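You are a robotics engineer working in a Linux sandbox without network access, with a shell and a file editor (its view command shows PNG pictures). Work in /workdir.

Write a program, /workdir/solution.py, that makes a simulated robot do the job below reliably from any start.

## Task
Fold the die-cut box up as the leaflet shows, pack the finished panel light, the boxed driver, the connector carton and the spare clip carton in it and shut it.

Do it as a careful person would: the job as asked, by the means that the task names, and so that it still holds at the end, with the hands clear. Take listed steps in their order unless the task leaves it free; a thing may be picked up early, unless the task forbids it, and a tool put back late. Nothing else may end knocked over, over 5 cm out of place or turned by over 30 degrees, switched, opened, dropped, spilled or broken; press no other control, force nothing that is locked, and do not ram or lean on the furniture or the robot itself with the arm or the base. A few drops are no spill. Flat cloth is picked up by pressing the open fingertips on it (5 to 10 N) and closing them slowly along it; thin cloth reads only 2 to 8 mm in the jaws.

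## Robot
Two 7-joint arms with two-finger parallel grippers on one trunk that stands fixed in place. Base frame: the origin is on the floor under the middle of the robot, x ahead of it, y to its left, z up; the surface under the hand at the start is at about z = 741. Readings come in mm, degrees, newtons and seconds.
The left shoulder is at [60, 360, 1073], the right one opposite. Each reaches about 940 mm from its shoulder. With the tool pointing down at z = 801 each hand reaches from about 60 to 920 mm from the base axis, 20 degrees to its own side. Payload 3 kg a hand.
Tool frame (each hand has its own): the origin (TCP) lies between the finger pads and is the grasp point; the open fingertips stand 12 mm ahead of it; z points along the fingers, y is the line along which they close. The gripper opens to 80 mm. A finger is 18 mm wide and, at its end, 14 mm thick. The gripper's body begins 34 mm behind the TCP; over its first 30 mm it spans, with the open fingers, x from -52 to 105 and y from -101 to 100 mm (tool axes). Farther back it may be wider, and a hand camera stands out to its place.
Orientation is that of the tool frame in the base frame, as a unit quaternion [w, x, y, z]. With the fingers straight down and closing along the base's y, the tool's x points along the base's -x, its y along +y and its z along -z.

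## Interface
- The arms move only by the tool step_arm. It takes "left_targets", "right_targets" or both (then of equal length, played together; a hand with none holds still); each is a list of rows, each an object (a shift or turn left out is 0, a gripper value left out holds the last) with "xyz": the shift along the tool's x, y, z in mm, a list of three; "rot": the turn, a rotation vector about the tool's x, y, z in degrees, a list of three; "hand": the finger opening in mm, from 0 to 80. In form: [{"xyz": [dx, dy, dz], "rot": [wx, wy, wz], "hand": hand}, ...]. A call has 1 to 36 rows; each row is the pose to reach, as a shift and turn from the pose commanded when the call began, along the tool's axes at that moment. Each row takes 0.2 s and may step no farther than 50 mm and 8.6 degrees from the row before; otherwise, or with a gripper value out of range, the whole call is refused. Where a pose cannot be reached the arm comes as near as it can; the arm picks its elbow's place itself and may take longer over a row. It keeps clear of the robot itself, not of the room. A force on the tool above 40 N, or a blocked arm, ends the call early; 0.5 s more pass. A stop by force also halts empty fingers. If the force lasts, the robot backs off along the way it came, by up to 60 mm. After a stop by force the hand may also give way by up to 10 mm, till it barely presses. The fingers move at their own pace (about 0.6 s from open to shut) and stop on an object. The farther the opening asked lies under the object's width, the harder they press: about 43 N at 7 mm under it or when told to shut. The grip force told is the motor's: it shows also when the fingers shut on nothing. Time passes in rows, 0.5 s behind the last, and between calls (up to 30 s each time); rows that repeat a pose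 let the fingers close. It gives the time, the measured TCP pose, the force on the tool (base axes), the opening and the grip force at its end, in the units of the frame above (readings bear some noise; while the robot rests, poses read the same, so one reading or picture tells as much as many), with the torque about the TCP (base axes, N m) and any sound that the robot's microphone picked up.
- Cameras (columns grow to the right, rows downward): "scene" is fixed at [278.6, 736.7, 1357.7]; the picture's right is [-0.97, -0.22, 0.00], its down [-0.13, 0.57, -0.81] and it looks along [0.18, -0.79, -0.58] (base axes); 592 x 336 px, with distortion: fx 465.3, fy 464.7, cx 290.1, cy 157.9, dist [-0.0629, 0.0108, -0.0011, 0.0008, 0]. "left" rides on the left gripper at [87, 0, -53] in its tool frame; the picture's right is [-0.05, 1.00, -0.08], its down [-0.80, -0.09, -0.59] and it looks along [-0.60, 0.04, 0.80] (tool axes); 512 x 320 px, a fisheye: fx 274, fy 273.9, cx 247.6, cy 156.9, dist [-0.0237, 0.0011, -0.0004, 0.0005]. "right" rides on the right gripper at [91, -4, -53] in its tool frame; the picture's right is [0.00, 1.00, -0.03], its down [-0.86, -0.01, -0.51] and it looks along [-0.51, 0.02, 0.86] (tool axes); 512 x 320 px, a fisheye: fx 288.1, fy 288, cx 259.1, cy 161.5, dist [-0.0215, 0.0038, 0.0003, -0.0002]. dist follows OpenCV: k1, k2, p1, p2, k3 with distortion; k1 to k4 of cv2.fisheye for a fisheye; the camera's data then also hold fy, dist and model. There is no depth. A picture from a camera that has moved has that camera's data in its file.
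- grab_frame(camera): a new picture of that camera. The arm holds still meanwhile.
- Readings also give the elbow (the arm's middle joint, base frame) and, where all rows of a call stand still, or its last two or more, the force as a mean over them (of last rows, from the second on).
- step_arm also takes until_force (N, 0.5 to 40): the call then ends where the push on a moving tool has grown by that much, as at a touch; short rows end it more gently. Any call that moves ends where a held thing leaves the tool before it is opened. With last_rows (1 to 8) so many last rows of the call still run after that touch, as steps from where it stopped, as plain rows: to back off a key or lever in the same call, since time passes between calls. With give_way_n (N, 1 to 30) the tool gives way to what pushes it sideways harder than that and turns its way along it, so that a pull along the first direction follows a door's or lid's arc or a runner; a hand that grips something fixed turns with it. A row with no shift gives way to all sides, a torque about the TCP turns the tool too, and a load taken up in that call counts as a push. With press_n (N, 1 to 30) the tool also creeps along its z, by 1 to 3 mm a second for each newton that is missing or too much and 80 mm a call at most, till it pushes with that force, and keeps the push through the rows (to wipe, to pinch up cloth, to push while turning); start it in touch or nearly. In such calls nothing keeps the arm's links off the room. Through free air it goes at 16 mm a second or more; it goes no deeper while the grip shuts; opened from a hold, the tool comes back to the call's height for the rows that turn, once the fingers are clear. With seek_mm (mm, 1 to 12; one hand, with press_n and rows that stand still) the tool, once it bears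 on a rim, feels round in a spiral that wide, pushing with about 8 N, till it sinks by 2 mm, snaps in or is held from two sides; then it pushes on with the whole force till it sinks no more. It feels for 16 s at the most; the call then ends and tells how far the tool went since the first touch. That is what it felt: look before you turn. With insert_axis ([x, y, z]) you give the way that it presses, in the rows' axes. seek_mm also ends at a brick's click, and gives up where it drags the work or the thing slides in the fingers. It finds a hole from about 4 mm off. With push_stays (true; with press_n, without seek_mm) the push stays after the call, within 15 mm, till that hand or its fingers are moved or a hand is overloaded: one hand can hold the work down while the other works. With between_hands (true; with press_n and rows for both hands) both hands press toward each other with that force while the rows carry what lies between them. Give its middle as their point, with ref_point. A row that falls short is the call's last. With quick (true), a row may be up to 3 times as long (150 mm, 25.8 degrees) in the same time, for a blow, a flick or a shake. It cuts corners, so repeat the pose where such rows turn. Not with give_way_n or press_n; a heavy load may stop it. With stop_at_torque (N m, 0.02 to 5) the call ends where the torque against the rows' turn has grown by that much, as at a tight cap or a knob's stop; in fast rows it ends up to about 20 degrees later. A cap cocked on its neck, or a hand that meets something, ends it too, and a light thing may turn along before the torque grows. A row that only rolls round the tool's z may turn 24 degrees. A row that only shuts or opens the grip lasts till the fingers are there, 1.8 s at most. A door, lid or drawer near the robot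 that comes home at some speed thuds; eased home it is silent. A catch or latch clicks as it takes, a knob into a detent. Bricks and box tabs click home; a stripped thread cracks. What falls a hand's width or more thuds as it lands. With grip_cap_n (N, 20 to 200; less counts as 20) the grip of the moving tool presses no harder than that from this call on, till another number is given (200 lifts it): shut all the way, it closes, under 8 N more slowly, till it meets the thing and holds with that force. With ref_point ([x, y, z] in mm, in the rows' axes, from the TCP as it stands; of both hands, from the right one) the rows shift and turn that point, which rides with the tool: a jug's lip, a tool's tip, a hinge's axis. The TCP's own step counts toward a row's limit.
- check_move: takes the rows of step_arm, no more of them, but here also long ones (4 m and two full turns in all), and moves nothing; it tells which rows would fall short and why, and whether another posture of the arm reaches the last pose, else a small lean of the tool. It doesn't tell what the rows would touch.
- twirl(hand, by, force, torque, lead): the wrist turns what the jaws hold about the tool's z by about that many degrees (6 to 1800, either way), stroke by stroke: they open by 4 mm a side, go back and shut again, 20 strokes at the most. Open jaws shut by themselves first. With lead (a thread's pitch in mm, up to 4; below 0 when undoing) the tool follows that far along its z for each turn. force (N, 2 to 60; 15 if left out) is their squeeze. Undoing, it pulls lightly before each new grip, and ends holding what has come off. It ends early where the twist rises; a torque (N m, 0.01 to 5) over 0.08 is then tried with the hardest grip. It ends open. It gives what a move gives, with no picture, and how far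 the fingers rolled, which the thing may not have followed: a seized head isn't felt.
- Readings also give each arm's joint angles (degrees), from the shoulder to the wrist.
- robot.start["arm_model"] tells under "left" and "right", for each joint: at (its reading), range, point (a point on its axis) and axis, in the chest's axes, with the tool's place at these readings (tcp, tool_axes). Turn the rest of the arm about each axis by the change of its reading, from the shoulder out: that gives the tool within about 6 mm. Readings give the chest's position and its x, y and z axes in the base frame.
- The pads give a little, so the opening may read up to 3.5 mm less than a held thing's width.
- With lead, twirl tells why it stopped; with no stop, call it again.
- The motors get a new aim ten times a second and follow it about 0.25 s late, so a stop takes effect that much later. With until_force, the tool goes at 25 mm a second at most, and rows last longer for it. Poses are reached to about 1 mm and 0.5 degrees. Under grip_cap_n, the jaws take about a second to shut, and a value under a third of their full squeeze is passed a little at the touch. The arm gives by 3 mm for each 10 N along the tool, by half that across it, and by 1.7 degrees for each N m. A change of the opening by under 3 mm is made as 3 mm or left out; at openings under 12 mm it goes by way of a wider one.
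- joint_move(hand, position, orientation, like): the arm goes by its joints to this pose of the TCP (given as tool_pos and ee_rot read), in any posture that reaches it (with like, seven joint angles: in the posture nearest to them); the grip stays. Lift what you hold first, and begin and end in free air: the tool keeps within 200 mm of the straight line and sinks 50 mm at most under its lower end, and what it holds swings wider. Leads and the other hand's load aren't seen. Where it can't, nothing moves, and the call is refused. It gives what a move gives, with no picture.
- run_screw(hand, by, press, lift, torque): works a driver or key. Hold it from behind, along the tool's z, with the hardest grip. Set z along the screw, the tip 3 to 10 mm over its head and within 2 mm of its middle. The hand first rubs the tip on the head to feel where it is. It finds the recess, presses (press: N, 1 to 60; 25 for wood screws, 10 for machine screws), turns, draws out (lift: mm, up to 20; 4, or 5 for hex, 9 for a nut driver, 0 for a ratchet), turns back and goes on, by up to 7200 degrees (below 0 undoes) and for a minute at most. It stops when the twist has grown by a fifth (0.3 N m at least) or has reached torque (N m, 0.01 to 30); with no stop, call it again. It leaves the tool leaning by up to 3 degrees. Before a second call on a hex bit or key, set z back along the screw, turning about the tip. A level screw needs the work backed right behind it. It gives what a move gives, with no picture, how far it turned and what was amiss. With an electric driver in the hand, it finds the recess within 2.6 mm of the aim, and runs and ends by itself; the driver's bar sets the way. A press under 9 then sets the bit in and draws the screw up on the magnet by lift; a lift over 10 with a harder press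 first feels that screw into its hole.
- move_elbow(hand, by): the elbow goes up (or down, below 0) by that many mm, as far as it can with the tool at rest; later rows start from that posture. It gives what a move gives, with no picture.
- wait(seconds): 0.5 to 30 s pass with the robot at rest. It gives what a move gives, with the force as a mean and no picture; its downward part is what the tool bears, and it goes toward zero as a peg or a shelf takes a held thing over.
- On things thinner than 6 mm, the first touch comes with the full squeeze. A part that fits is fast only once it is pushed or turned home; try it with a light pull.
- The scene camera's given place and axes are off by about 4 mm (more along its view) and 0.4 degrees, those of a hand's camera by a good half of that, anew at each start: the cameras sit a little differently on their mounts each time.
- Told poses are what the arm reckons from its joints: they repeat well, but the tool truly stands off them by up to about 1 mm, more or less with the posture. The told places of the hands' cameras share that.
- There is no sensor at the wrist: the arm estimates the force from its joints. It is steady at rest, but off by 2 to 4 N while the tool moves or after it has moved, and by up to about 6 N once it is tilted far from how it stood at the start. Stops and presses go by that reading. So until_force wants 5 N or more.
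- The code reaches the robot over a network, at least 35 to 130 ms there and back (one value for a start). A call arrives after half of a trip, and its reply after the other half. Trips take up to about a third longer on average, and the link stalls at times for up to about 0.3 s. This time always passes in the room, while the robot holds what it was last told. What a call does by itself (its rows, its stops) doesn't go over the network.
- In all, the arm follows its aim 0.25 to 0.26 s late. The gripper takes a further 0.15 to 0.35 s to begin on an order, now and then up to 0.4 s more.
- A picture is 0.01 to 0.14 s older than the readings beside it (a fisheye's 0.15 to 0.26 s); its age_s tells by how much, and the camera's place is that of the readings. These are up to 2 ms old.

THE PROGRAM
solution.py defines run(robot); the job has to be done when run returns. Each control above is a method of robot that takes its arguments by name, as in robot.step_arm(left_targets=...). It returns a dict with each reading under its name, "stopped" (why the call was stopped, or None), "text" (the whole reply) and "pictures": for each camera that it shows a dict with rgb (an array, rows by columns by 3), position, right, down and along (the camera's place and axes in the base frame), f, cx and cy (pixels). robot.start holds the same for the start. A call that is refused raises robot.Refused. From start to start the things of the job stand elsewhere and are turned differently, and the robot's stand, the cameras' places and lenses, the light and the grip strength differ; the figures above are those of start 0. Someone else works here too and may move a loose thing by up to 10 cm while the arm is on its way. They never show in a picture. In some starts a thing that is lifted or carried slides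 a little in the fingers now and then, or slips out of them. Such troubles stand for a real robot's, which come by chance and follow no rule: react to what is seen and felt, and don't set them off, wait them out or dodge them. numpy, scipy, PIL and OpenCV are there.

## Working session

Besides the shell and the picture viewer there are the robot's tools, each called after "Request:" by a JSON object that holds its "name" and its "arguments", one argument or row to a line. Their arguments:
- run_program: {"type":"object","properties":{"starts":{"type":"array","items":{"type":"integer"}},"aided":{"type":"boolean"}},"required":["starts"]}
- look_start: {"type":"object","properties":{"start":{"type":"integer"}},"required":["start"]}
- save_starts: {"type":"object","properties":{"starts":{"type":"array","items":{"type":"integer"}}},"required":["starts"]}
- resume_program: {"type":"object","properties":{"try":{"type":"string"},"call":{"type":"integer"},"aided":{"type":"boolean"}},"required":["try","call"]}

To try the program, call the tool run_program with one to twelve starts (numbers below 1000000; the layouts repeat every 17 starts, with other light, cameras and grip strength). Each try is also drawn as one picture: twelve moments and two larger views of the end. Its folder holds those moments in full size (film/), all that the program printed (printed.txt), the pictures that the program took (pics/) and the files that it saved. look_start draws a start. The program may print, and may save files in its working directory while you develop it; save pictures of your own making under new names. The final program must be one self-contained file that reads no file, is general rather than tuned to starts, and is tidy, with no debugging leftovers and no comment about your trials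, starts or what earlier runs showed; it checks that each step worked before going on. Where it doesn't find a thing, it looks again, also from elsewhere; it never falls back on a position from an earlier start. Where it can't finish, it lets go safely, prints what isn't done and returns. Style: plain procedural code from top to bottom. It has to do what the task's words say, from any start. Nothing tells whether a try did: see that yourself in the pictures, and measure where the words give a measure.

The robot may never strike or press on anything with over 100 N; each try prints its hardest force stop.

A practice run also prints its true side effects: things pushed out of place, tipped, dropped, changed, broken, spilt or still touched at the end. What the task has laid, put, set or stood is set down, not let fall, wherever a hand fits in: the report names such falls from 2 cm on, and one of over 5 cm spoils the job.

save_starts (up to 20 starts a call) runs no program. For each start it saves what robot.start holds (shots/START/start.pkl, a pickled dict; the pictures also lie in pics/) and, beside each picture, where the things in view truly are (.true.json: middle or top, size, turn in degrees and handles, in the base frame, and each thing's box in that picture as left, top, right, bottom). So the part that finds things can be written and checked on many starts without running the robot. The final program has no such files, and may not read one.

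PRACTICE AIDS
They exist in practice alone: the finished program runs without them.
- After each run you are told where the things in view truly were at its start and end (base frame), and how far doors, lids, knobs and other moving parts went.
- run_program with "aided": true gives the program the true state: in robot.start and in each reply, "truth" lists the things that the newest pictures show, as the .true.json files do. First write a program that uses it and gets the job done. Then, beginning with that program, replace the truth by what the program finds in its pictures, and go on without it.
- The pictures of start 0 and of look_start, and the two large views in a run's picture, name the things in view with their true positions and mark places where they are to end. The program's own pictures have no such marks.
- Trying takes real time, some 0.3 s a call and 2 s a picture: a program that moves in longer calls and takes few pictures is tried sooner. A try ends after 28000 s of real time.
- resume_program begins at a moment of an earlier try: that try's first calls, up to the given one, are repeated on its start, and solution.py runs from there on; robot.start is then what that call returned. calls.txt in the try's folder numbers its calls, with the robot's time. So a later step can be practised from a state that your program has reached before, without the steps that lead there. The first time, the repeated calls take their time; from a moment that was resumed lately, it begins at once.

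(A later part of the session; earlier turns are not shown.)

```bash
cd /workdir && wc -l s1.py s2.py s3.py s4.py && cat s1.py
```

```text
  295 s1.py
  454 s2.py
  594 s3.py
  289 s4.py
 1632 total
"""Fold the die-cut box, pack the panel light and its three cartons in it, and shut it.

Box frame (mm): the origin is on the table under the middle of the box's floor, u runs across the
box away from the robot, v runs from the lid toward the front wall, and z is up.
A pose is (position, rotation matrix), with the finger opening as an optional third part.
"""
from contextlib import suppress
from types import SimpleNamespace

import cv2
import numpy as np
from scipy import ndimage
from scipy.spatial.transform import Rotation

UP = np.array([0.0, 0.0, 1.0])
HANDS = ('left', 'right')
SIDE = {'left': 1, 'right': -1}
OTHER = {'left': 'right', 'right': 'left'}
TIP = 12.4      # how far the fingertips stand ahead of the TCP
FINGER = 14.0   # thickness of a fingertip

job = SimpleNamespace()


class Stuck(Exception):
    """A step of the job did not work."""


# ---------------------------------------------------------------- geometry

def norm(vector):
    return np.linalg.norm(vector, axis=-1)


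def heading(degrees):
    return np.array([np.cos(np.radians(degrees)), np.sin(np.radians(degrees))])


def bearing(vector):
    return np.degrees(np.arctan2(vector[1], vector[0]))


def spin(axis, degrees):
    return cv2.Rodrigues(np.asarray(axis, float) / norm(axis) * np.radians(degrees))[0]


def orient(azimuth, lean_x=0, lean_y=0):
    """The tool pointing down, its camera toward the azimuth, its wrist leaning toward x and y."""
    lean = Rotation.from_rotvec([-lean_y, lean_x, 0], degrees=True).as_matrix()
    return lean @ spin(UP, azimuth) @ np.diag([1.0, -1.0, -1.0])


def orient_angles(hand, rotation):
    """The inverse of orient, with the azimuth in the range that this wrist can turn through."""
    wrist = -rotation[:, 2]
    lean = heading(bearing(wrist)) * bearing([wrist[2], norm(wrist[:2])])
    camera = Rotation.from_rotvec([lean[1], -lean[0], 0], degrees=True).apply(rotation[:, 0])
    lowest = -70 if hand == 'left' else 70
    return np.array([(bearing(camera) - lowest) % 360 + lowest, *lean])


def box_vector(u, v, z):
    return spin(UP, job.yaw) @ np.array([u, v, z], float)


def box_point(u, v, z):
    return job.origin + box_vector(u, v, z)


def box_orient(azimuth, lean_u=0, lean_v=0):
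    return spin(UP, job.yaw) @ orient(azimuth, lean_u, lean_v)


def in_box(point):
    return (point - job.origin) @ spin(UP, job.yaw)


def shifted(pose, shift):
    return (pose[0] + shift, *pose[1:])


def opened(pose, width):
    return pose[0], pose[1], width


# ---------------------------------------------------------------- moving the arms

def reading(hand, name):
    return np.array(job.reply[f'{hand}_{name}'], float)


def tool_pose(hand):
    return reading(hand, 'tool_pos'), Rotation.from_quat(np.roll(reading(hand, 'ee_rot'), -1)).as_matrix()


def rows_through(ways, step, turn):
    """Cut the ways of one or both hands into rows of at most step mm and turn degrees."""
    rows = {hand: [job.aim[hand]] for hand in ways}
    for goals in zip(*ways.values()):
        legs = [(hand, rows[hand][-1][0], orient_angles(hand, rows[hand][-1][1]), goal, orient_angles(hand, goal[1]))
                for hand, goal in zip(ways, goals)]
        need = max(max(norm(goal[0] - p) / step, norm(b - a) / turn) for _, p, a, goal, b in legs)
        count = max(1, int(np.ceil(need - 1e-6)))
        for hand, p, a, goal, b in legs:
            for t in np.arange(1, count + 1) / count:
                rows[hand].append((p + (goal[0] - p) * t, orient(*(a + (b - a) * t)), *goal[2:]))
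    return {hand: poses[1:] for hand, poses in rows.items()}


def row_from(origin, pose):
    row = {'xyz': ((pose[0] - origin[0]) @ origin[1]).tolist(),
           'rot': Rotation.from_matrix(origin[1].T @ pose[1]).as_rotvec(degrees=True).tolist()}
    if len(pose) > 2:
        row['hand'] = float(np.clip(pose[2], 0, 80))
    return row


def move(ways, step=40, turn=7.2, laden=False, **options):
    """Play the ways of one or both hands. Returns whether a force, or the loss of a load, stopped them."""
    rows = rows_through(ways, step, turn)
    for first in range(0, len(next(iter(rows.values()))), 36):
        for hand in ways:
            part = rows[hand][first:first + 36]
            options[f'{hand}_targets'] = [row_from(job.aim[hand], pose) for pose in part]
            job.aim[hand] = part[-1][:2]
        job.reply = job.robot.step_arm(**options)
        job.heard += job.reply['text'].partition('heard:')[2].partition('\n')[0]
        stopped, short = bool(job.reply['stopped']), 'out of reach' in job.reply['text']
        miss = max(norm(tool_pose(hand)[0] - job.aim[hand][0]) for hand in ways)
        if stopped or short or 'press_n' in options:
            job.aim.update({hand: tool_pose(hand) for hand in ways})
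        if stopped and not laden and 'held thing left' in job.reply['stopped']:
            done = first + int(job.reply['stopped'].partition('row')[2].split()[0]) - 1
            return move({hand: rows[hand][done:] for hand in ways}, step, turn, **options)
        if stopped:
            return True
        if short and miss > 6:
            raise Stuck('a hand cannot reach')
    return False


def go(hand, way, **options):
    return move({hand: way}, **options)


def travel(hand, way, **options):
    """Move along a way that ends in free air, and wait there for the fingers."""
    if go(hand, way, **options):
        raise Stuck(f'the {hand} hand met something')
    if len(way[-1]) > 2 and abs(reading(hand, 'grip_width') - way[-1][2]) > 3:
        set_fingers(hand, way[-1][2])
    job.aim[hand] = tool_pose(hand)


def holds_something(hand):
    return reading(hand, 'grip_width') > 15 and reading(hand, 'grasp_force') > 5


def carry(hand, way, step):
    """Move a held thing along a way. Returns whether it got there in the fingers."""
    return not go(hand, way, step=step, laden=True) and holds_something(hand)


def feel(hand, pose, beyond, step=1.5):
    """Creep down to a pose, and this far beyond it, until something is touched.

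    The force reading is noisy, so a touch that comes early counts only when it is felt there again.
    """
    for _ in range(4):
        before = job.aim[hand][0][2]
        if not go(hand, [shifted(pose, -beyond * UP)], step=step, until_force=5):
            return False
        if not pose[0][2] + 1.5 < job.aim[hand][0][2] < before - 1:
            break
    return True


def set_fingers(hand, width, **options):
    go(hand, [opened(job.aim[hand], width)] * 5, **options)
    return reading(hand, 'grip_width')


def arm_pose(hand, joints):
    """The tool's pose and the joints' points and axes at these joint angles."""
    model = job.arms[hand]
    rotation, shift = np.transpose(job.reply['chest axes']), np.array(job.reply['chest position'])
    points, axes = [], []
    for angle, zero, point, axis in zip(joints, model['at'], model['point'], model['axis']):
        points.append(rotation @ point + shift)
        axes.append(rotation @ axis)
        turn = spin(axes[-1], angle - zero)
        rotation, shift = turn @ rotation, turn @ (shift - points[-1]) + points[-1]
    tcp = rotation @ model['tcp'] + shift
    return tcp, rotation @ np.transpose(model['tool_axes']), np.array(points), np.array(axes)


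def arm_posture(hand, pose, elbow):
    """Joint angles that reach a pose with the arm upright and its third joint at elbow."""
    azimuth, *lean = orient_angles(hand, pose[1])
    toward = -SIDE[hand] * bearing(pose[0] - job.arms[hand]['point'][0])
    joints = np.array([toward, 25, 0, 115, 0, 40, SIDE[hand] * (azimuth - 180) + toward])
    for share in np.clip(np.linspace(-0.5, 1.5, 40), 0, 1):
        joints[2] = elbow * share
        tcp, rotation, points, axes = arm_pose(hand, joints)
        twist = Rotation.from_matrix(orient(azimuth, *np.multiply(lean, share)) @ rotation.T).as_rotvec()
        slopes = np.hstack([np.cross(axes, tcp - points), 300 * axes]).T
        slopes[:, 2] = 0
        change = slopes.T @ np.linalg.solve(slopes @ slopes.T + 200 * np.eye(6), np.r_[pose[0] - tcp, 300 * twist])
        joints += np.clip(np.degrees(change), -15, 15)
    return joints


def set_elbow(hand, elbow):
    """Undo the elbow's drift; a larger value swings it out, away from the other arm."""
    if abs(reading(hand, 'joint angles')[2] - elbow) > 12:
        position, rotation = job.aim[hand]
        quaternion = np.roll(Rotation.from_matrix(rotation).as_quat(), 1)
        try:
            job.reply = job.robot.joint_move(hand=hand, position=position.tolist(), orientation=quaternion.tolist(),
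                                             like=arm_posture(hand, job.aim[hand], elbow).tolist())
        except job.robot.Refused:
            return
        job.aim[hand] = tool_pose(hand)


def raised(pose, height):
    return shifted(pose, UP * max(0, job.origin[2] + height - pose[0][2]))


def way_out(hand, pose):
    """From above the box out to the hand's own side, clear of its shoulder, the other arm and the lamp."""
    u, v, z = in_box(pose[0])
    side = SIDE[hand]
    low = min(135, in_box(job.rack)[1] - 150) if hand == 'left' else 135
    low = side * max(side * v + 15, low)
    points = [box_point(u, *place) for place in ((v + 15 * side, z), (low, z + 20), (low + 20 * side, max(z, 205)))]
    for point in points[1:]:
        point[0] = max(point[0], 60 + np.sqrt(max(380 ** 2 - (point[1] - 360 * side) ** 2, 0)))
    return [(point, *pose[1:]) for point in points]


def stand_aside(hand, v=230):
    """Take a hand to its own side, from where its camera overlooks the box."""
    job.aim[hand] = tool_pose(hand)
    if in_box(job.aim[hand][0])[2] < 200:
        above = raised(job.aim[hand], 105)
        way = way_out(hand, above)
        travel(hand, [above] + way[:2])
        set_elbow(hand, 5)
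        travel(hand, way[2:])
    travel(hand, [(box_point(30, SIDE[hand] * v, 235), box_orient(180 - 90 * SIDE[hand]), 80)])


def hover(hand, pose, height=100, elbow=None):
    """Bring a hand to a pose at the box, coming down on it from this height."""
    above = raised(pose, height)
    way = [raised(job.aim[hand], height)]
    if in_box(way[0][0])[2] > 200:
        way += way_out(hand, above)[:0:-1]
    travel(hand, way + [above])
    if elbow is not None:
        set_elbow(hand, elbow)
    travel(hand, [pose], step=25)


def on_card(u, v, rotation, height):
    """The pose with the shut fingers' lowest corner at this height."""
    sink = min((rotation @ [x, y, TIP])[2] for x in (-9, 9) for y in (-FINGER, FINGER))
    return box_point(u, v, height - sink), rotation, 0


def touch_card(hand, u, v, rotation, height=100, elbow=None):
    """Set the shut fingers on flat card. Returns the force that was read above it."""
    hover(hand, on_card(u, v, rotation, height), height, elbow)
    idle = reading(hand, 'ft_force')
    travel(hand, [on_card(u, v, rotation, 14)], step=25)
    idle = (idle + reading(hand, 'ft_force')) / 2
    if not feel(hand, on_card(u, v, rotation, 3), 13):
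        raise Stuck('the card was not felt')
    return idle


def hold_down(hand, u, v, rotation, newtons, height=100, elbow=None):
    idle = touch_card(hand, u, v, rotation, height, elbow)
    job.hold = idle, hand, u, v, rotation, newtons
    go(hand, [job.aim[hand]] * 12, press_n=float(newtons - idle @ rotation[:, 2]), push_stays=True)


def keep_holding():
    """Take hold anew if the holding hand has eased off or the card has slid under it."""
    idle, hand, u, v, rotation, newtons = job.hold
    slid = norm((tool_pose(hand)[0] - on_card(u, v, rotation, 0)[0])[:2])
    if (reading(hand, 'ft_force') - idle)[2] < 0.6 * newtons or slid > 10:
        job.aim[hand] = tool_pose(hand)
        hold_down(hand, u, v, rotation, newtons, 30)
```

```bash
cd /workdir && cat s4.py
```

```text
# ---------------------------------------------------------------- packing

LAMP_PLACE = np.array([24.5, -10.0])
CARTON_LANE = -86.5


def take_lamp():
    """Lift the panel light out of its rack by its top."""
    for _ in range(3):
        views = []
        for shift in ((-50, -80), (-10, 80)):
            travel('left', [raised(job.aim['left'], 260), (job.rack + [*shift, 250], orient(180, 12), 80)])
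            views.append(take_view('left'))
        lamp = find_lamp(views)
        if lamp is None:
            continue
        job.rack = lamp.middle
        grasp = lamp.middle + 58 * UP, orient(180 + lamp.yaw), 70
        travel('left', [shifted(grasp, 100 * UP)])
        set_elbow('left', 0)
        travel('left', [shifted(grasp, 50 * UP)], step=20)
        if not go('left', [grasp], step=3, until_force=6) and 32 < set_fingers('left', 0, grip_cap_n=200) < 40:
            if carry('left', [shifted(grasp[:2], 85 * UP)], 10):
                return
        set_fingers('left', 70)
    raise Stuck('the panel light could not be lifted')


def lay_lamp():
    """Stand the light in the tray, leaning on the front wall with its face up, and let it go."""
    along, across = box_vector(0, *heading(35)), box_vector(0, *heading(125))
    leaning = box_point(24, 87.3, 56.8) + 29 * along + 18 * across, box_orient(0, 0, 55)
    way = [(box_point(24, 120, 235), box_orient(0)), shifted(leaning, 70 * UP), shifted(leaning, 25 * UP)]
    if not carry('left', way, 25):
        raise Stuck('the panel light slipped')
    feel('left', leaning, 8)
    resting = job.aim['left']
    go('left', [opened(resting, width) for width in (36, 38, 42, 46, 50, 54, 54, 54)])
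    travel('left', [shifted(resting, 55 * along), shifted(resting, 55 * along + 40 * UP)], step=12)


def lower_lamp():
    """Push the leaning light off the wall by its upper rim, and let it down as the fingers draw back."""
    upright = box_orient(90)
    travel('left', [(box_point(25, 160, 170), upright, 0), (box_point(25, 135, 110), upright)])
    way = (112, 102), (104, 96), (98, 92), (91, 89), (100, 82), (125, 82)
    go('left', [(box_point(25, v, z), upright) for v, z in way], step=2.5)


def find_lamp_in_box(views):
    """Where the light's face lies in the tray, as (u, v), or None unless it lies flat."""
    def model(values, view):
        return outline_of(view, LAMP_RIM @ np.eye(2, 3) + box_point(*values, 39), SHADES[WHITE, BROWN])
    fits = []
    for u, v, _ in block((0, 15, 30), (-25, -10, 5), (0,)):
        values = fit_outline(views, model, (u, v), (20, 20))
        found, in_view = edge_evidence(views, model, values)
        fits.append((found / max(in_view, 60), *values))
    return np.array(max(fits)[1:]) if max(fits)[0] > 0.55 else None


def slide_lamp(u, v, shift):
    """Press lightly on the light's face and slide it. Returns whether the face was felt."""
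    upright = box_orient(90)
    hover('left', (box_point(u, v, 66), upright, 0), 135)
    idle = reading('left', 'ft_force')
    felt = feel('left', (box_point(u, v, 52), upright), 7, 1)
    if felt:
        way = [job.aim['left']] * 8 + [shifted(job.aim['left'], box_vector(*shift, 0))]
        go('left', way, press_n=float(np.clip(6 + idle[2], 2, 12)), step=1.5)
    travel('left', [raised(job.aim['left'], 135)])
    stand_aside('left', 150)
    return felt


def pack_lamp():
    take_lamp()
    lay_lamp()
    for _ in range(3):
        lower_lamp()
        if slide_lamp(25, -35, (0, -16)):
            break
    for attempt in range(6):
        place = find_lamp_in_box(look(['left']))
        if place is None:
            slide_lamp(25, -35, (0, -10))
        elif np.any(abs(place - LAMP_PLACE) > (2 + 0.4 * attempt, 4 + 0.6 * attempt)):
            slide_lamp(*place, LAMP_PLACE - place)
        else:
            stand_aside('left', 300)
            set_fingers('right', 30)
            travel('right', [flap_grip(AJAR, 60, 30, 90)], step=15)
            stand_aside('right')
            return
    raise Stuck('the panel light does not lie in its place')


def lower_carton(v, width):
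    """Carry the held carton over the lid, and set it down beside the light. Returns whether it lies there."""
    look(['left'])
    upright = box_orient(180)
    position, rotation = raised(job.aim['right'], 135)
    corner = np.array([min(position[0], job.origin[0] + 200), *position[1:]]), rotation
    way = [corner, (box_point(CARTON_LANE + 30, -230, 135), upright), (box_point(CARTON_LANE, v, 98), upright)]
    if not carry('right', way, 25):
        return False
    job.aim['right'] = tool_pose('right')
    for u in CARTON_LANE + np.array([0, -5, 5]):
        if go('right', [(box_point(u, v, 88), upright)], step=10):
            return False
        if not go('right', [(box_point(u, v, 34), upright)], step=3, until_force=6):
            feel('right', (box_point(u, v, 23), upright), 4, 1)
        if not holds_something('right'):
            return False
        if in_box(job.aim['right'][0])[2] < 38:
            set_fingers('right', width + 5)
            travel('right', [raised(job.aim['right'], 95)], step=10)
            return True
        go('right', [raised(job.aim['right'], 88)], step=10)
    raise Stuck('a carton does not fit in')


def nudge(start, end):
    """Push a carton along its lane with the shut fingers."""
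    upright = job.aim['right'][1]
    travel('right', [(box_point(CARTON_LANE, start, 95), upright, 0), (box_point(CARTON_LANE, start, 75), upright, 0)])
    if not go('right', [(box_point(CARTON_LANE, start, 26), upright)], step=3, until_force=6):
        go('right', [(box_point(CARTON_LANE, end, 26), upright)], step=3, until_force=6)
    away = shifted(job.aim['right'], box_vector(0, 4 * np.sign(start - end), 0))
    travel('right', [away, raised(away, 95)], step=15)


def pack_carton(name, v):
    for _ in range(5):
        spot_carton(name)
        grasp = choose_grasp(name, [SPANS[name]], [0])
        if grasp is None:
            set_aside(name, distance_to(covered_by_box(GRID, job.origin, job.yaw)))
        elif take_carton(name, grasp) and lower_carton(v, reading('right', 'grip_width')):
            del job.cartons[name]
            return
    raise Stuck(f'the {name} could not be packed')


def pack_cartons():
    look(HANDS)
    pack_carton('boxed driver', -24)
    nudge(33, -5)
    pack_carton('connector carton', 38)
    nudge(2, 29)
    pack_carton('spare clip carton', 12)


# ---------------------------------------------------------------- shutting

def behind_box(angle):
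    """The rear finger backs the back wall while the front finger holds the lid down at this angle."""
    return on_back_pad(box_point(0, -100, 36), angle - 194, 76)


def on_flap(angle, flap, depth=27):
    """The edge of the shut fingers on the outside of the flap."""
    rotation = box_orient(90, 0, 15)
    point = on_lid(angle, 185.2) + depth * backward(angle + flap) + 1.5 * backward(angle + flap - 90)
    return point - rotation @ [-9, 0, TIP], rotation, 0


def lift_lid():
    """Hook the lid at its end, leaning far enough for the palm to clear the flap, and swing it past upright."""
    stand_aside('right', 400)
    look(HANDS, 'back', 'flap')
    pinch_side(70)
    hook_under(9, 177.5, -58)
    go('right', [behind_lid(angle, np.interp(angle, (12, 35, 90), (177, 172, 160)), np.interp(angle, (45, 90), (-58, -35)))
                 for angle in np.linspace(10, 112, 32)], grip_cap_n=200)
    let_side_go()


def lower_lid():
    """Bring the lid down until its wings are in, and slide the hand back over it."""
    way = [behind_lid(angle, 160, lean) for angle, lean in np.linspace((112, -35), (135, -49), 5)]
    way += [behind_lid(146, 125, -38), behind_lid(156, 90, -28), on_back_pad(box_point(0, -110, 58), -20, 76),
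            shifted(behind_box(158), box_vector(0, -5, 0)), behind_box(158)]
    if go('right', way, until_force=14):
        raise Stuck('the wings do not go in')


def follow_box():
    """The box slides ahead of the right hand, so find it anew and back it again."""
    for _ in range(2):
        job.folds.update(back=89, lid=68, flap=57)
        look(['left'], 'lid', 'flap')
        travel('right', [behind_box(158)], step=3, turn=2)


def seam_shows(view):
    """Whether the dark seam behind the front wall's top shows. A flap that lies outside hides it."""
    edge = np.array([[box_point(u, 89, 56), box_point(u + 1, 89, 56), box_point(u, 90, 56)] for u in range(-90, 91, 4)])
    strength = edge_profiles(view, outline_of(view, edge, SHADES[WHITE, TABLE]), 4)[1]
    return np.median(strength, 0).max() > 0.07


def tuck_flap(flap):
    """Bend the flap in to this angle and lead it inside the front wall. Returns whether it went in."""
    follow_box()
    hover('left', on_flap(160, 58, 38), 155, 20)
    go('left', [on_flap(160, flap, 24)], step=12)
    last = on_flap(173, 98, 11)
    move({'left': [on_flap(164, flap), on_flap(168, flap), last], 'right': [behind_box(angle) for angle in (164, 168, 173)]},
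         step=2, turn=1)
    travel('left', [shifted(last, box_vector(0, 12, 4))], step=8)
    stand_aside('left')
    job.folds.update(back=88, lid=85, flap=100)
    return seam_shows(look(['left'])[0])


def press_lid(angle):
    """Press the lid down to this angle and let it go. Returns whether it stays level with the walls."""
    go('right', [behind_box(172), behind_box(angle)], step=2, turn=1, until_force=20)
    travel('right', [shifted(behind_box(172), box_vector(0, -20, 10))], step=8)
    stand_aside('right')
    job.folds.update(lid=92, flap=88)
    look(HANDS, 'lid')
    return job.folds['lid'] > 90


def shut_lid():
    lift_lid()
    lower_lid()
    for flap in (114, 118, 122):
        if tuck_flap(flap):
            break
        travel('right', [behind_box(158), shifted(behind_box(152), box_vector(0, -6, 0)), behind_box(158)], step=3, turn=2)
    else:
        raise Stuck('the flap does not go in')
    for angle in (179.5, 181, 183):
        if press_lid(angle):
            return
        if job.folds['lid'] < 78:
            break
        hover('right', shifted(behind_box(170), box_vector(0, -10, 0)), 130)
    raise Stuck('the lid does not stay down')


# ---------------------------------------------------------------- the whole job

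STEPS = {'find the things': survey,
         'clear the work place': clear_work_place,
         'slide the blank there': slide_blank,
         'check the cameras': check_cameras,
         'fold the sides up': fold_sides,
         'fold the ears in': fold_ears,
         'fold the front wall and lock it': fold_front,
         'fold the wings, the back wall and the flap': crease_lid,
         'pack the panel light': pack_lamp,
         'pack the three cartons': pack_cartons,
         'shut the lid': shut_lid}


def begin(robot):
    job.robot, job.reply, job.arms, job.heard = robot, robot.start, robot.start['arm_model'], ''
    job.aim = {hand: tool_pose(hand) for hand in HANDS}
    job.mount = {hand: np.zeros(6) for hand in HANDS}
    job.folds = dict.fromkeys(PANELS, 0)


def let_go(hand):
    """Set down what the hand holds, open it and raise it, as far as that can be done."""
    with suppress(Stuck, job.robot.Refused):
        job.aim[hand] = tool_pose(hand)
        if holds_something(hand):
            feel(hand, job.aim[hand], 200)
        set_fingers(hand, reading(hand, 'grip_width') + 15)
        go(hand, [shifted(job.aim[hand], 100 * UP)], until_force=12)


def run(robot):
    begin(robot)
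    for number, step in enumerate(STEPS.values()):
        try:
            step()
        except (Stuck, robot.Refused) as trouble:
            for hand in HANDS:
                let_go(hand)
            print(f"Stopped: {trouble}. Not done: {'; '.join(list(STEPS)[number:])}.")
            return
    print('The box is folded, packed and shut.')
```

```bash
cd /workdir && grep -n "^def " s2.py s3.py && sed -n 1,330p s3.py
```

```text
s2.py:4:def block(xs, ys, zs):
s2.py:12:def project(view, points):
s2.py:21:def pick(image, pixels):
s2.py:29:def robot_free(view):
s2.py:52:def remounted(view, error):
s2.py:58:def take_view(hand):
s2.py:71:def edge_profiles(view, outline, reach):
s2.py:83:def edge_count(view, outline, reach):
s2.py:89:def edge_evidence(views, model, values, reach=1):
s2.py:93:def fit_outline(views, model, guess, doubt, reaches=(10, 6, 3, 2)):
s2.py:117:def polygon_samples(corners, spacing):
s2.py:130:def outline_of(view, samples, shade):
s2.py:139:def mirrored(half):
s2.py:143:def die_cut():
s2.py:175:def panel_frames(origin, yaw, folds):
s2.py:185:def in_polygon(points, corners):
s2.py:192:def first_hits(eye, points, frames):
s2.py:203:def box_edges(view, origin, yaw, folds):
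s2.py:225:def box_outline(view, origin, yaw, folds):
s2.py:229:def covered_by_box(points, origin, yaw):
s2.py:241:def from_above(view, height):
s2.py:247:def find_blank(views, height):
s2.py:274:def against_table(view, height):
s2.py:284:def largest_patch(mask):
s2.py:289:def table_depth(points):
s2.py:294:def map_table(views):
s2.py:327:def search_box(views, spread):
s2.py:342:def fitting_share(views, origin, yaw, folds):
s2.py:356:def fit_box(views, creases, spread, least):
s2.py:377:def look(hands, *creases):
s2.py:396:def find_lamp(views):
s2.py:417:def carton_outline(view, values, size, base, shade):
s2.py:425:def carton_spots(name, view):
s2.py:437:def find_carton(name, views):
s3.py:10:def survey():
s3.py:32:def plan_places():
s3.py:46:def distance_to(mask):
s3.py:50:def at_place(field, points):
s3.py:55:def room_around_blank():
s3.py:61:def grasp_clearance(name, pose):
s3.py:78:def choose_grasp(name, spans, leans):
s3.py:99:def spot_carton(name):
s3.py:122:def take_carton(name, grasp):
s3.py:137:def set_aside(name, room):
s3.py:162:def clear_work_place():
s3.py:174:def look_at_blank():
s3.py:183:def slide_blank():
s3.py:208:def check_cameras():
s3.py:228:def end_name(s):
s3.py:232:def overlook(hand, u, v, rotation, *creases):
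s3.py:238:def lift_edge(hand, edge, out, radius, azimuth, load, rise, onward):
s3.py:270:def overfold(hand, s, crease, width, rotation, tops):
s3.py:288:def stand_up(panel, s, crease, width, load, rounds, enough):
s3.py:313:def fold_sides():
s3.py:319:def pinch_side(v):
s3.py:325:def let_side_go(aside=230):
s3.py:331:def shift_tray(place):
s3.py:345:def fold_ear(s, t):
s3.py:380:def fold_ears():
s3.py:391:def crease_front():
s3.py:414:def raise_front():
s3.py:428:def roll_front():
s3.py:456:def squeeze_front():
s3.py:467:def lock_front():
s3.py:487:def square_front():
s3.py:499:def fold_front():
s3.py:514:def backward(angle):
s3.py:519:def on_lid(angle, distance):
s3.py:524:def raise_back():
s3.py:540:def flap_grip(lid, flap, width, out=26):
s3.py:544:def on_back_pad(point, lean, width):
s3.py:550:def behind_lid(angle, distance, lean=-35, width=76):
s3.py:554:def hook_under(angle, distance, lean):
s3.py:569:def fold_flap():
s3.py:584:def crease_lid():


# ---------------------------------------------------------------- getting ready

ELBOW = {'left': 10, 'right': 38}
SHOULDER = np.array([60.0, -360.0])
SPANS = {'boxed driver': 0, 'connector carton': 1, 'spare clip carton': 1}   # how each is held for packing


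def survey():
    """Look over the table and find the blank, the panel light and the cartons."""
    for shift in (0, -70, 60):
        views = []
        for x, lean, *places in ((440, 20, 230, -360), (570, 10, 380, -280), (690, 0, 180, -450)):
            for hand, y in zip(HANDS, places):
                travel(hand, [(np.array([x + shift, y + shift, 1080.0]), orient(180, lean), 80)])
            views += [take_view(hand) for hand in HANDS]
        job.origin, job.yaw, share = find_blank(views, 741)
        if share < 0.6:
            continue
        map_table(views)
        lamp = find_lamp(views[::2])
        if lamp is None:
            continue
        job.rack = lamp.middle
        job.cartons = {name: find_carton(name, views[1::2]) for name in CARTONS}
        if all(job.cartons.values()):
            return
    raise Stuck('not everything was found')


def plan_places():
    """Where the box is to stand (x, y, yaw) at each stage: in reach, and clear of the rack and the leaflet."""
    def edge(y):
        return np.polyval(job.edge, y)
    y = min(-40, job.rack[1] - 310)
    job.side_place = np.array([np.clip(480, edge(y) + 125, edge(y) + 140), y, -9])
    y = min(0, job.rack[1] - 350)
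    job.tray_place = np.array([np.clip(500, edge(y) + 125, edge(y) + 170), y, -6])
    y = min(90, job.rack[1] - 165)
    job.wing_place = np.array([max(edge(y - 260) + 146, edge(y) + 125, 450), y, -9])
    y = min(0, job.rack[1] - 300)
    job.pack_place = np.array([np.clip(500, edge(y) + 135, edge(y) + 180), y, 0])


def distance_to(mask):
    return ndimage.distance_transform_edt(~mask) * CELL


def at_place(field, points):
    cells = np.clip(np.round((points[..., :2] - GRID[0, 0]) / CELL), 0, np.subtract(field.shape, 1)).astype(int)
    return field[cells[..., 0], cells[..., 1]]


def room_around_blank():
    """How far each place of the table is from all that the blank will pass over."""
    path = [*np.linspace([*job.origin[:2], job.yaw], job.side_place, 5), job.tray_place, job.wing_place, job.pack_place]
    return distance_to(np.any([covered_by_box(GRID, place, place[2]) for place in path], 0))


def grasp_clearance(name, pose):
    """How far the open hand stays from the leaflet, the other cartons and the box's raised panels."""
    half = pose[2] / 2 + FINGER + 3
    hand = np.vstack([block((-9, 9), (-half, half), (TIP, 0)), block((-30, 30), np.arange(-100, 101, 25), (-34,)),
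                      block((-52, 106), (-25, 25), (-50, -100))]) @ pose[1].T + pose[0]
    gaps = [norm(hand[:, None, :2] - job.leaflet).min(initial=100) + 10]
    for other in (job.cartons[other] for other in job.cartons if other != name):
        local = (hand - other.foot) @ spin(UP, other.yaw)
        gaps.append(norm(np.maximum(abs(local) - np.multiply(other.size, (0.5, 0.5, 1)), 0)).min())
    card = np.vstack([PANEL_SAMPLES[panel][:, 0] @ rotation[:, :2].T + shift
                      for panel, (rotation, shift) in panel_frames(job.origin, job.yaw, job.folds).items()])
    card = (card[card[:, 2] > job.origin[2] + 6] - pose[0]) @ pose[1]
    for part in [block((-11, 11), (-half - 5, half + 5), (TIP, -34))] + HAND_BLOCKS:
        gaps.append(norm(card - np.clip(card, part.min(0), part.max(0))).min(initial=100) - 4)
    return min(gaps)


def choose_grasp(name, spans, leans):
    """The best grasp with the jaws along the carton's length (span 0) or width (span 1), or None."""
    carton = job.cartons[name]
    outward = carton.foot[:2] - SHOULDER
    options = []
    for span in spans:
        for turn in (90 * span + 90, 90 * span + 270):
            relative = (carton.yaw + turn - bearing(outward) - 85) % 360 + 85
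            azimuth = relative + bearing(outward)
            camera_far = np.cos(np.radians(relative)) > 0
            for lean in leans if relative < 378 and 100 < azimuth < 420 else ():
                toward = heading(azimuth + 180 * camera_far)
                pose = (carton.foot + max(20, carton.size[2] - 6) * UP, orient(azimuth, *toward * lean),
                        min(carton.size[span] + 20, 80))
                reach = norm(outward + 210 * np.sin(np.radians(lean)) * toward)
                clearance = grasp_clearance(name, pose)
                if reach < 772 and clearance > 4 and (camera_far or lean <= 20):
                    options.append((lean + pose[2] / 4 + abs(relative - 200) / 20 - 3 * min(clearance, 20), pose))
    return min(options, key=lambda option: option[0])[1] if options else None


def spot_carton(name):
    """Look at a carton from close by, and around for it if it is no longer there."""
    last = job.cartons[name].foot[:2]
    places = [last, last + [50, -40], job.aim['right'][0][:2], box_point(-40, -200, 0)[:2], box_point(-40, 0, 0)[:2]]
    places += [np.array([np.polyval(job.edge, y) + depth, y]) for y in (-350, -550) for depth in (120, 380)]
    for number, place in enumerate(places):
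        for height in (300 if number else 180, 180, 200):
            outward = place - [0.4 * height, 0] - SHOULDER
            eye = SHOULDER + outward / norm(outward) * np.clip(norm(outward), 300, 730)
            lean = 20 if norm(outward) < 280 else 0
            above = np.r_[eye, job.origin[2] + height], orient(180, lean), 80
            travel('right', [raised(job.aim['right'], 180), above])
            set_elbow('right', 0)
            views = [take_view('right')]
            carton = find_carton(name, views)
            if carton is None:
                break
            job.cartons[name], moved, place = carton, norm(carton.foot[:2] - place), carton.foot[:2]
            if height < 300 and moved < 25 and carton.share > 0.8:
                return
    raise Stuck(f'the {name} was not found')


def take_carton(name, grasp):
    """Pick a carton up. Returns whether it is in the fingers."""
    position, rotation, width = grasp
    travel('right', [raised(grasp, 150)])
    set_elbow('right', 0)
    travel('right', [shifted(grasp, 30 * UP)], step=20)
    if not feel('right', grasp, 0):
        held = set_fingers('right', 0, grip_cap_n=20)
        if held > 15 and abs(min(held + 21, 80) - width) < 4:
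            return carry('right', [raised((position, rotation), 135)], 15)
        set_fingers('right', width)
    travel('right', [raised(job.aim['right'], 135)], step=15)
    return False


def set_aside(name, room):
    """Put a carton on a free part of the table that is easy to reach."""
    for _ in range(4):
        spot_carton(name)
        carton, grasp = job.cartons[name], choose_grasp(name, (0, 1), (0, 20, 32, 44))
        if grasp is None:
            break
        reach = norm(GRID - SHOULDER)
        leaflet = np.zeros(room.shape, bool)
        leaflet[tuple(((job.leaflet - GRID[0, 0]) / CELL).astype(int).T)] = True
        margins = [room - 100, distance_to(~job.table) - 55, distance_to(leaflet) - 135, 740 - reach, reach - 330,
                   job.tray_place[1] - 200 - GRID[..., 1], np.full(room.shape, 10)]
        margins += [norm(GRID - other.foot[:2]) - 105 for other in job.cartons.values() if other is not carton]
        spot = GRID.reshape(-1, 2)[np.argmax(30 * np.min(margins, 0) - norm(GRID - carton.foot[:2]))]
        down = np.r_[spot, grasp[0][2]], grasp[1]
        if take_carton(name, grasp) and carry('right', [raised(down, 135), shifted(down, 18 * UP)], 20):
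            feel('right', down, 8, 1)
            carton.foot[:2], placed = spot, holds_something('right')
            set_fingers('right', grasp[2], grip_cap_n=200)
            travel('right', [raised(down, 120)], step=20)
            if placed:
                return
    raise Stuck(f'the {name} could not be moved')


def clear_work_place():
    stand_aside('right')
    touch_card('left', 10, 20, box_orient(180))
    job.origin[2] = job.aim['left'][0][2] - TIP - 3
    stand_aside('left')
    plan_places()
    room = room_around_blank()
    for name, carton in sorted(job.cartons.items(), key=lambda item: at_place(room, item[1].foot)):
        if at_place(room, carton.foot) < 90 or not choose_grasp(name, [SPANS[name]], [0]):
            set_aside(name, room)


def look_at_blank():
    for hand in HANDS:
        stand_aside(hand)
    origin, yaw, share = find_blank([take_view(hand) for hand in HANDS], job.origin[2])
    if share < 0.5:
        raise Stuck('the blank was not found')
    job.origin[:2], job.yaw = origin[:2], yaw


def slide_blank():
    """Slide the blank to the work place under both hands."""
    look_at_blank()
    for _ in range(8):
        touch_card('left', 10, 70, box_orient(180))
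        touch_card('right', 60, -190, box_orient(180))
        job.origin[2] = np.mean([job.aim[hand][0][2] for hand in HANDS]) - TIP - 3
        shift, turn = np.r_[job.side_place[:2] - job.origin[:2], 0], job.side_place[2] - job.yaw
        ways = {}
        for hand in HANDS:
            position, rotation = job.aim[hand]
            ways[hand] = [(position - depth * UP, rotation) for depth in (1, 2, 3)]
            for t in np.linspace(0, 1, 6):
                turned = spin(UP, turn * t)
                ways[hand].append((job.origin + shift * t + turned @ (position - job.origin) - 4 * UP, turned @ rotation))
        if not move(ways, step=8, turn=2):
            job.origin, job.yaw = job.origin + shift, job.yaw + turn
        for hand in HANDS:
            travel(hand, [raised(job.aim[hand], 105)])
        look_at_blank()
        if norm(job.side_place[:2] - job.origin[:2]) < 12 and abs(job.side_place[2] - job.yaw) < 3:
            return
    raise Stuck('the blank did not slide')


def check_cameras():
    """Find how each hand's camera truly sits, from views of the flat blank from three sides."""
    views = []
    for hand, v, azimuth in (('left', 60, 0), ('right', -110, 360)):
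        views.append(take_view(hand))
        for pose in ((box_point(90, v, 235), box_orient(azimuth)), (box_point(-70, v, 210), box_orient(180, 10))):
            travel(hand, [pose])
            views.append(take_view(hand))
        stand_aside(hand)

    def model(values, view):
        error = values[3:9] if view['hand'] == 'left' else values[9:]
        return box_outline(remounted(view, error), np.r_[values[:2], job.origin[2]], values[2], job.folds)
    values = fit_outline(views, model, np.r_[job.origin[:2], job.yaw, np.zeros(12)],
                         [10, 10, 2] + 2 * [2.5, 2.5, 2.5, 0.25, 0.25, 0.25], (6, 3, 2))
    job.origin[:2], job.yaw, job.mount = values[:2], values[2], {'left': values[3:9], 'right': values[9:]}


# ---------------------------------------------------------------- folding the tray

def end_name(s):
    return 'far' if s > 0 else 'near'


def overlook(hand, u, v, rotation, *creases):
    """Look down on the box with one hand while the other holds it."""
    travel(hand, [raised(job.aim[hand], 100), (box_point(u, v, 165), rotation, 80)])
    look([hand], *creases)


def lift_edge(hand, edge, out, radius, azimuth, load, rise, onward):
    """Raise a flat panel: push one finger's pad on its cut edge and carry the edge up by friction.

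    The ways rise and onward are lists of (mm inward, height, opening, lean toward v).
    Returns whether the edge came along.
    """
    out, corner = box_vector(*out, 0), box_point(*edge, 0)
    overhangs = table_depth(corner) < -18
    upright = spin(np.cross(UP, out), 10 if overhangs else 3) @ box_orient(azimuth)
    finger = np.sign(upright[:, 1] @ out)

    def at(inward, height, width=60, lean=0):
        rotation = spin(box_vector(-1, 0, 0), lean) @ upright
        return corner - out * inward + height * UP - rotation @ [0, finger * width / 2, TIP], rotation, width
    hover(hand, at(-6, 8), 90, ELBOW[hand])
    if feel(hand, at(-6, 0), 5):
        corner[2] += job.aim[hand][0][2] - at(0, 0)[0][2]
    elif overhangs:
        corner[2], load = corner[2] - 4, 4.5
    push = 4
    stopped = go(hand, [at(-6, -0.7), at(push, -0.7)], step=1.4)
    while not stopped and reading(hand, 'grasp_force') < load and reading(hand, 'ft_force') @ out < 25 and push < 25:
        push += min(4, 1.2 * (load + 0.6 - reading(hand, 'grasp_force')))
        stopped = go(hand, [at(push, -0.7)], step=1.4)
    arc = [at(push + radius - np.sqrt(radius ** 2 - z ** 2), z) for z in (0.5, *range(2, 23, 2), 25)]
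    stopped = stopped or go(hand, arc + [at(push - 3 + x, z) for x, z in rise], step=4)
    lifted = not stopped and reading(hand, 'grasp_force') > 1.2
    if not lifted or go(hand, [at(push - 4 + x, *rest) for x, *rest in onward], step=8):
        go(hand, [at(-6, 34)], step=10)
    return lifted


def overfold(hand, s, crease, width, rotation, tops):
    """Push a raised side or wing far over with the shut fingers, so that it springs back to upright."""
    def at(angle):
        cosine, sine = heading(angle)
        radius = width if angle < 90 else width - 13
        height = max(1.5 + radius * sine - 1.5 * cosine - (13 + 10 * cosine if angle < 90 else 0), 4)
        return box_point(crease[0] + s * (radius * cosine + 1.5 * sine + 9), crease[1], height + TIP), rotation, 0
    travel(hand, [raised(at(20), 90)])
    travel(hand, [at(20)], step=20)
    way = [at(angle) for angle in (35, 45, 55, 65)]
    for top in tops:
        angles = (*np.linspace(80, top - 15, 6), top - 11, top - 8, top - 5, top - 2, top)
        if go(hand, way + [at(angle) for angle in angles]):
            break
        way = [at(125), at(105)]
    go(hand, [at(125), at(105), at(80), at(65)])


def stand_up(panel, s, crease, width, load, rounds, enough):
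    """Fold a side or wing (s = 1: the far one, -1: the near one) until it stands by itself."""
    hand, holder = ('right', 'left')[::s]
    name, (u, v), rotation = f'{end_name(s)} {panel}', crease, box_orient(270 + 90 * s, 0, -14 * s)
    rise = [(14, 0.62 * width), (0.46 * width, 0.72 * width)]
    onward = [(0.67 * width, 0.75 * width, 44, -9 * s), (1.57 * width - 31, 0.78 * width, 28, -16 * s),
              (10, 0.67 * width, 24, -16 * s), (-5, width, 24, -16 * s)]
    hold_down(holder, -46 * s, v + 34 * s, box_orient(270 - 90 * s, -15 * s, 13 * s), 21, elbow=ELBOW[holder])
    for attempt in range(9):
        keep_holding()
        if job.folds[name] > 26:
            overfold(hand, s, (u * s, v - 13 * s), width, rotation, rounds.pop(0))
            job.folds[name] = 83
        elif lift_edge(hand, ((u + width) * s, v), (s, 0), width, 180 + 90 * s, min(load + 0.7 * attempt, 10), rise, onward):
            job.folds[name] = 40
        overlook(hand, 125 * s, v - 13 * s, rotation, name)
        if job.folds[name] > enough or not rounds:
            break
    if job.folds[name] < enough - 6:
        raise Stuck(f'the {name} does not stay up')
    for each in (hand, holder):
        stand_aside(each, max(230, SIDE[each] * v + 200))
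    look(HANDS)


def fold_sides():
    for s in (-1, 1):
        rounds = [np.linspace(147, 154, 6) + 2 * s, np.array([154, 156]) + 2 * s, np.array([157, 159]) + 2 * s]
        stand_up('side', s, (119.5, -10 * s), 53.3, 6.3, rounds, 78)


def pinch_side(v):
    hover('left', (box_point(-120 - 40 * heading(job.folds['near side'])[0], v, 43), box_orient(90), 28), elbow=10)
    if not 0.5 < set_fingers('left', 0, grip_cap_n=200) < 8:
        raise Stuck('the side wall was not gripped')


def let_side_go(aside=230):
    set_fingers('left', 28)
    travel('left', [raised(job.aim['left'], 105)])
    stand_aside('left', aside)
```

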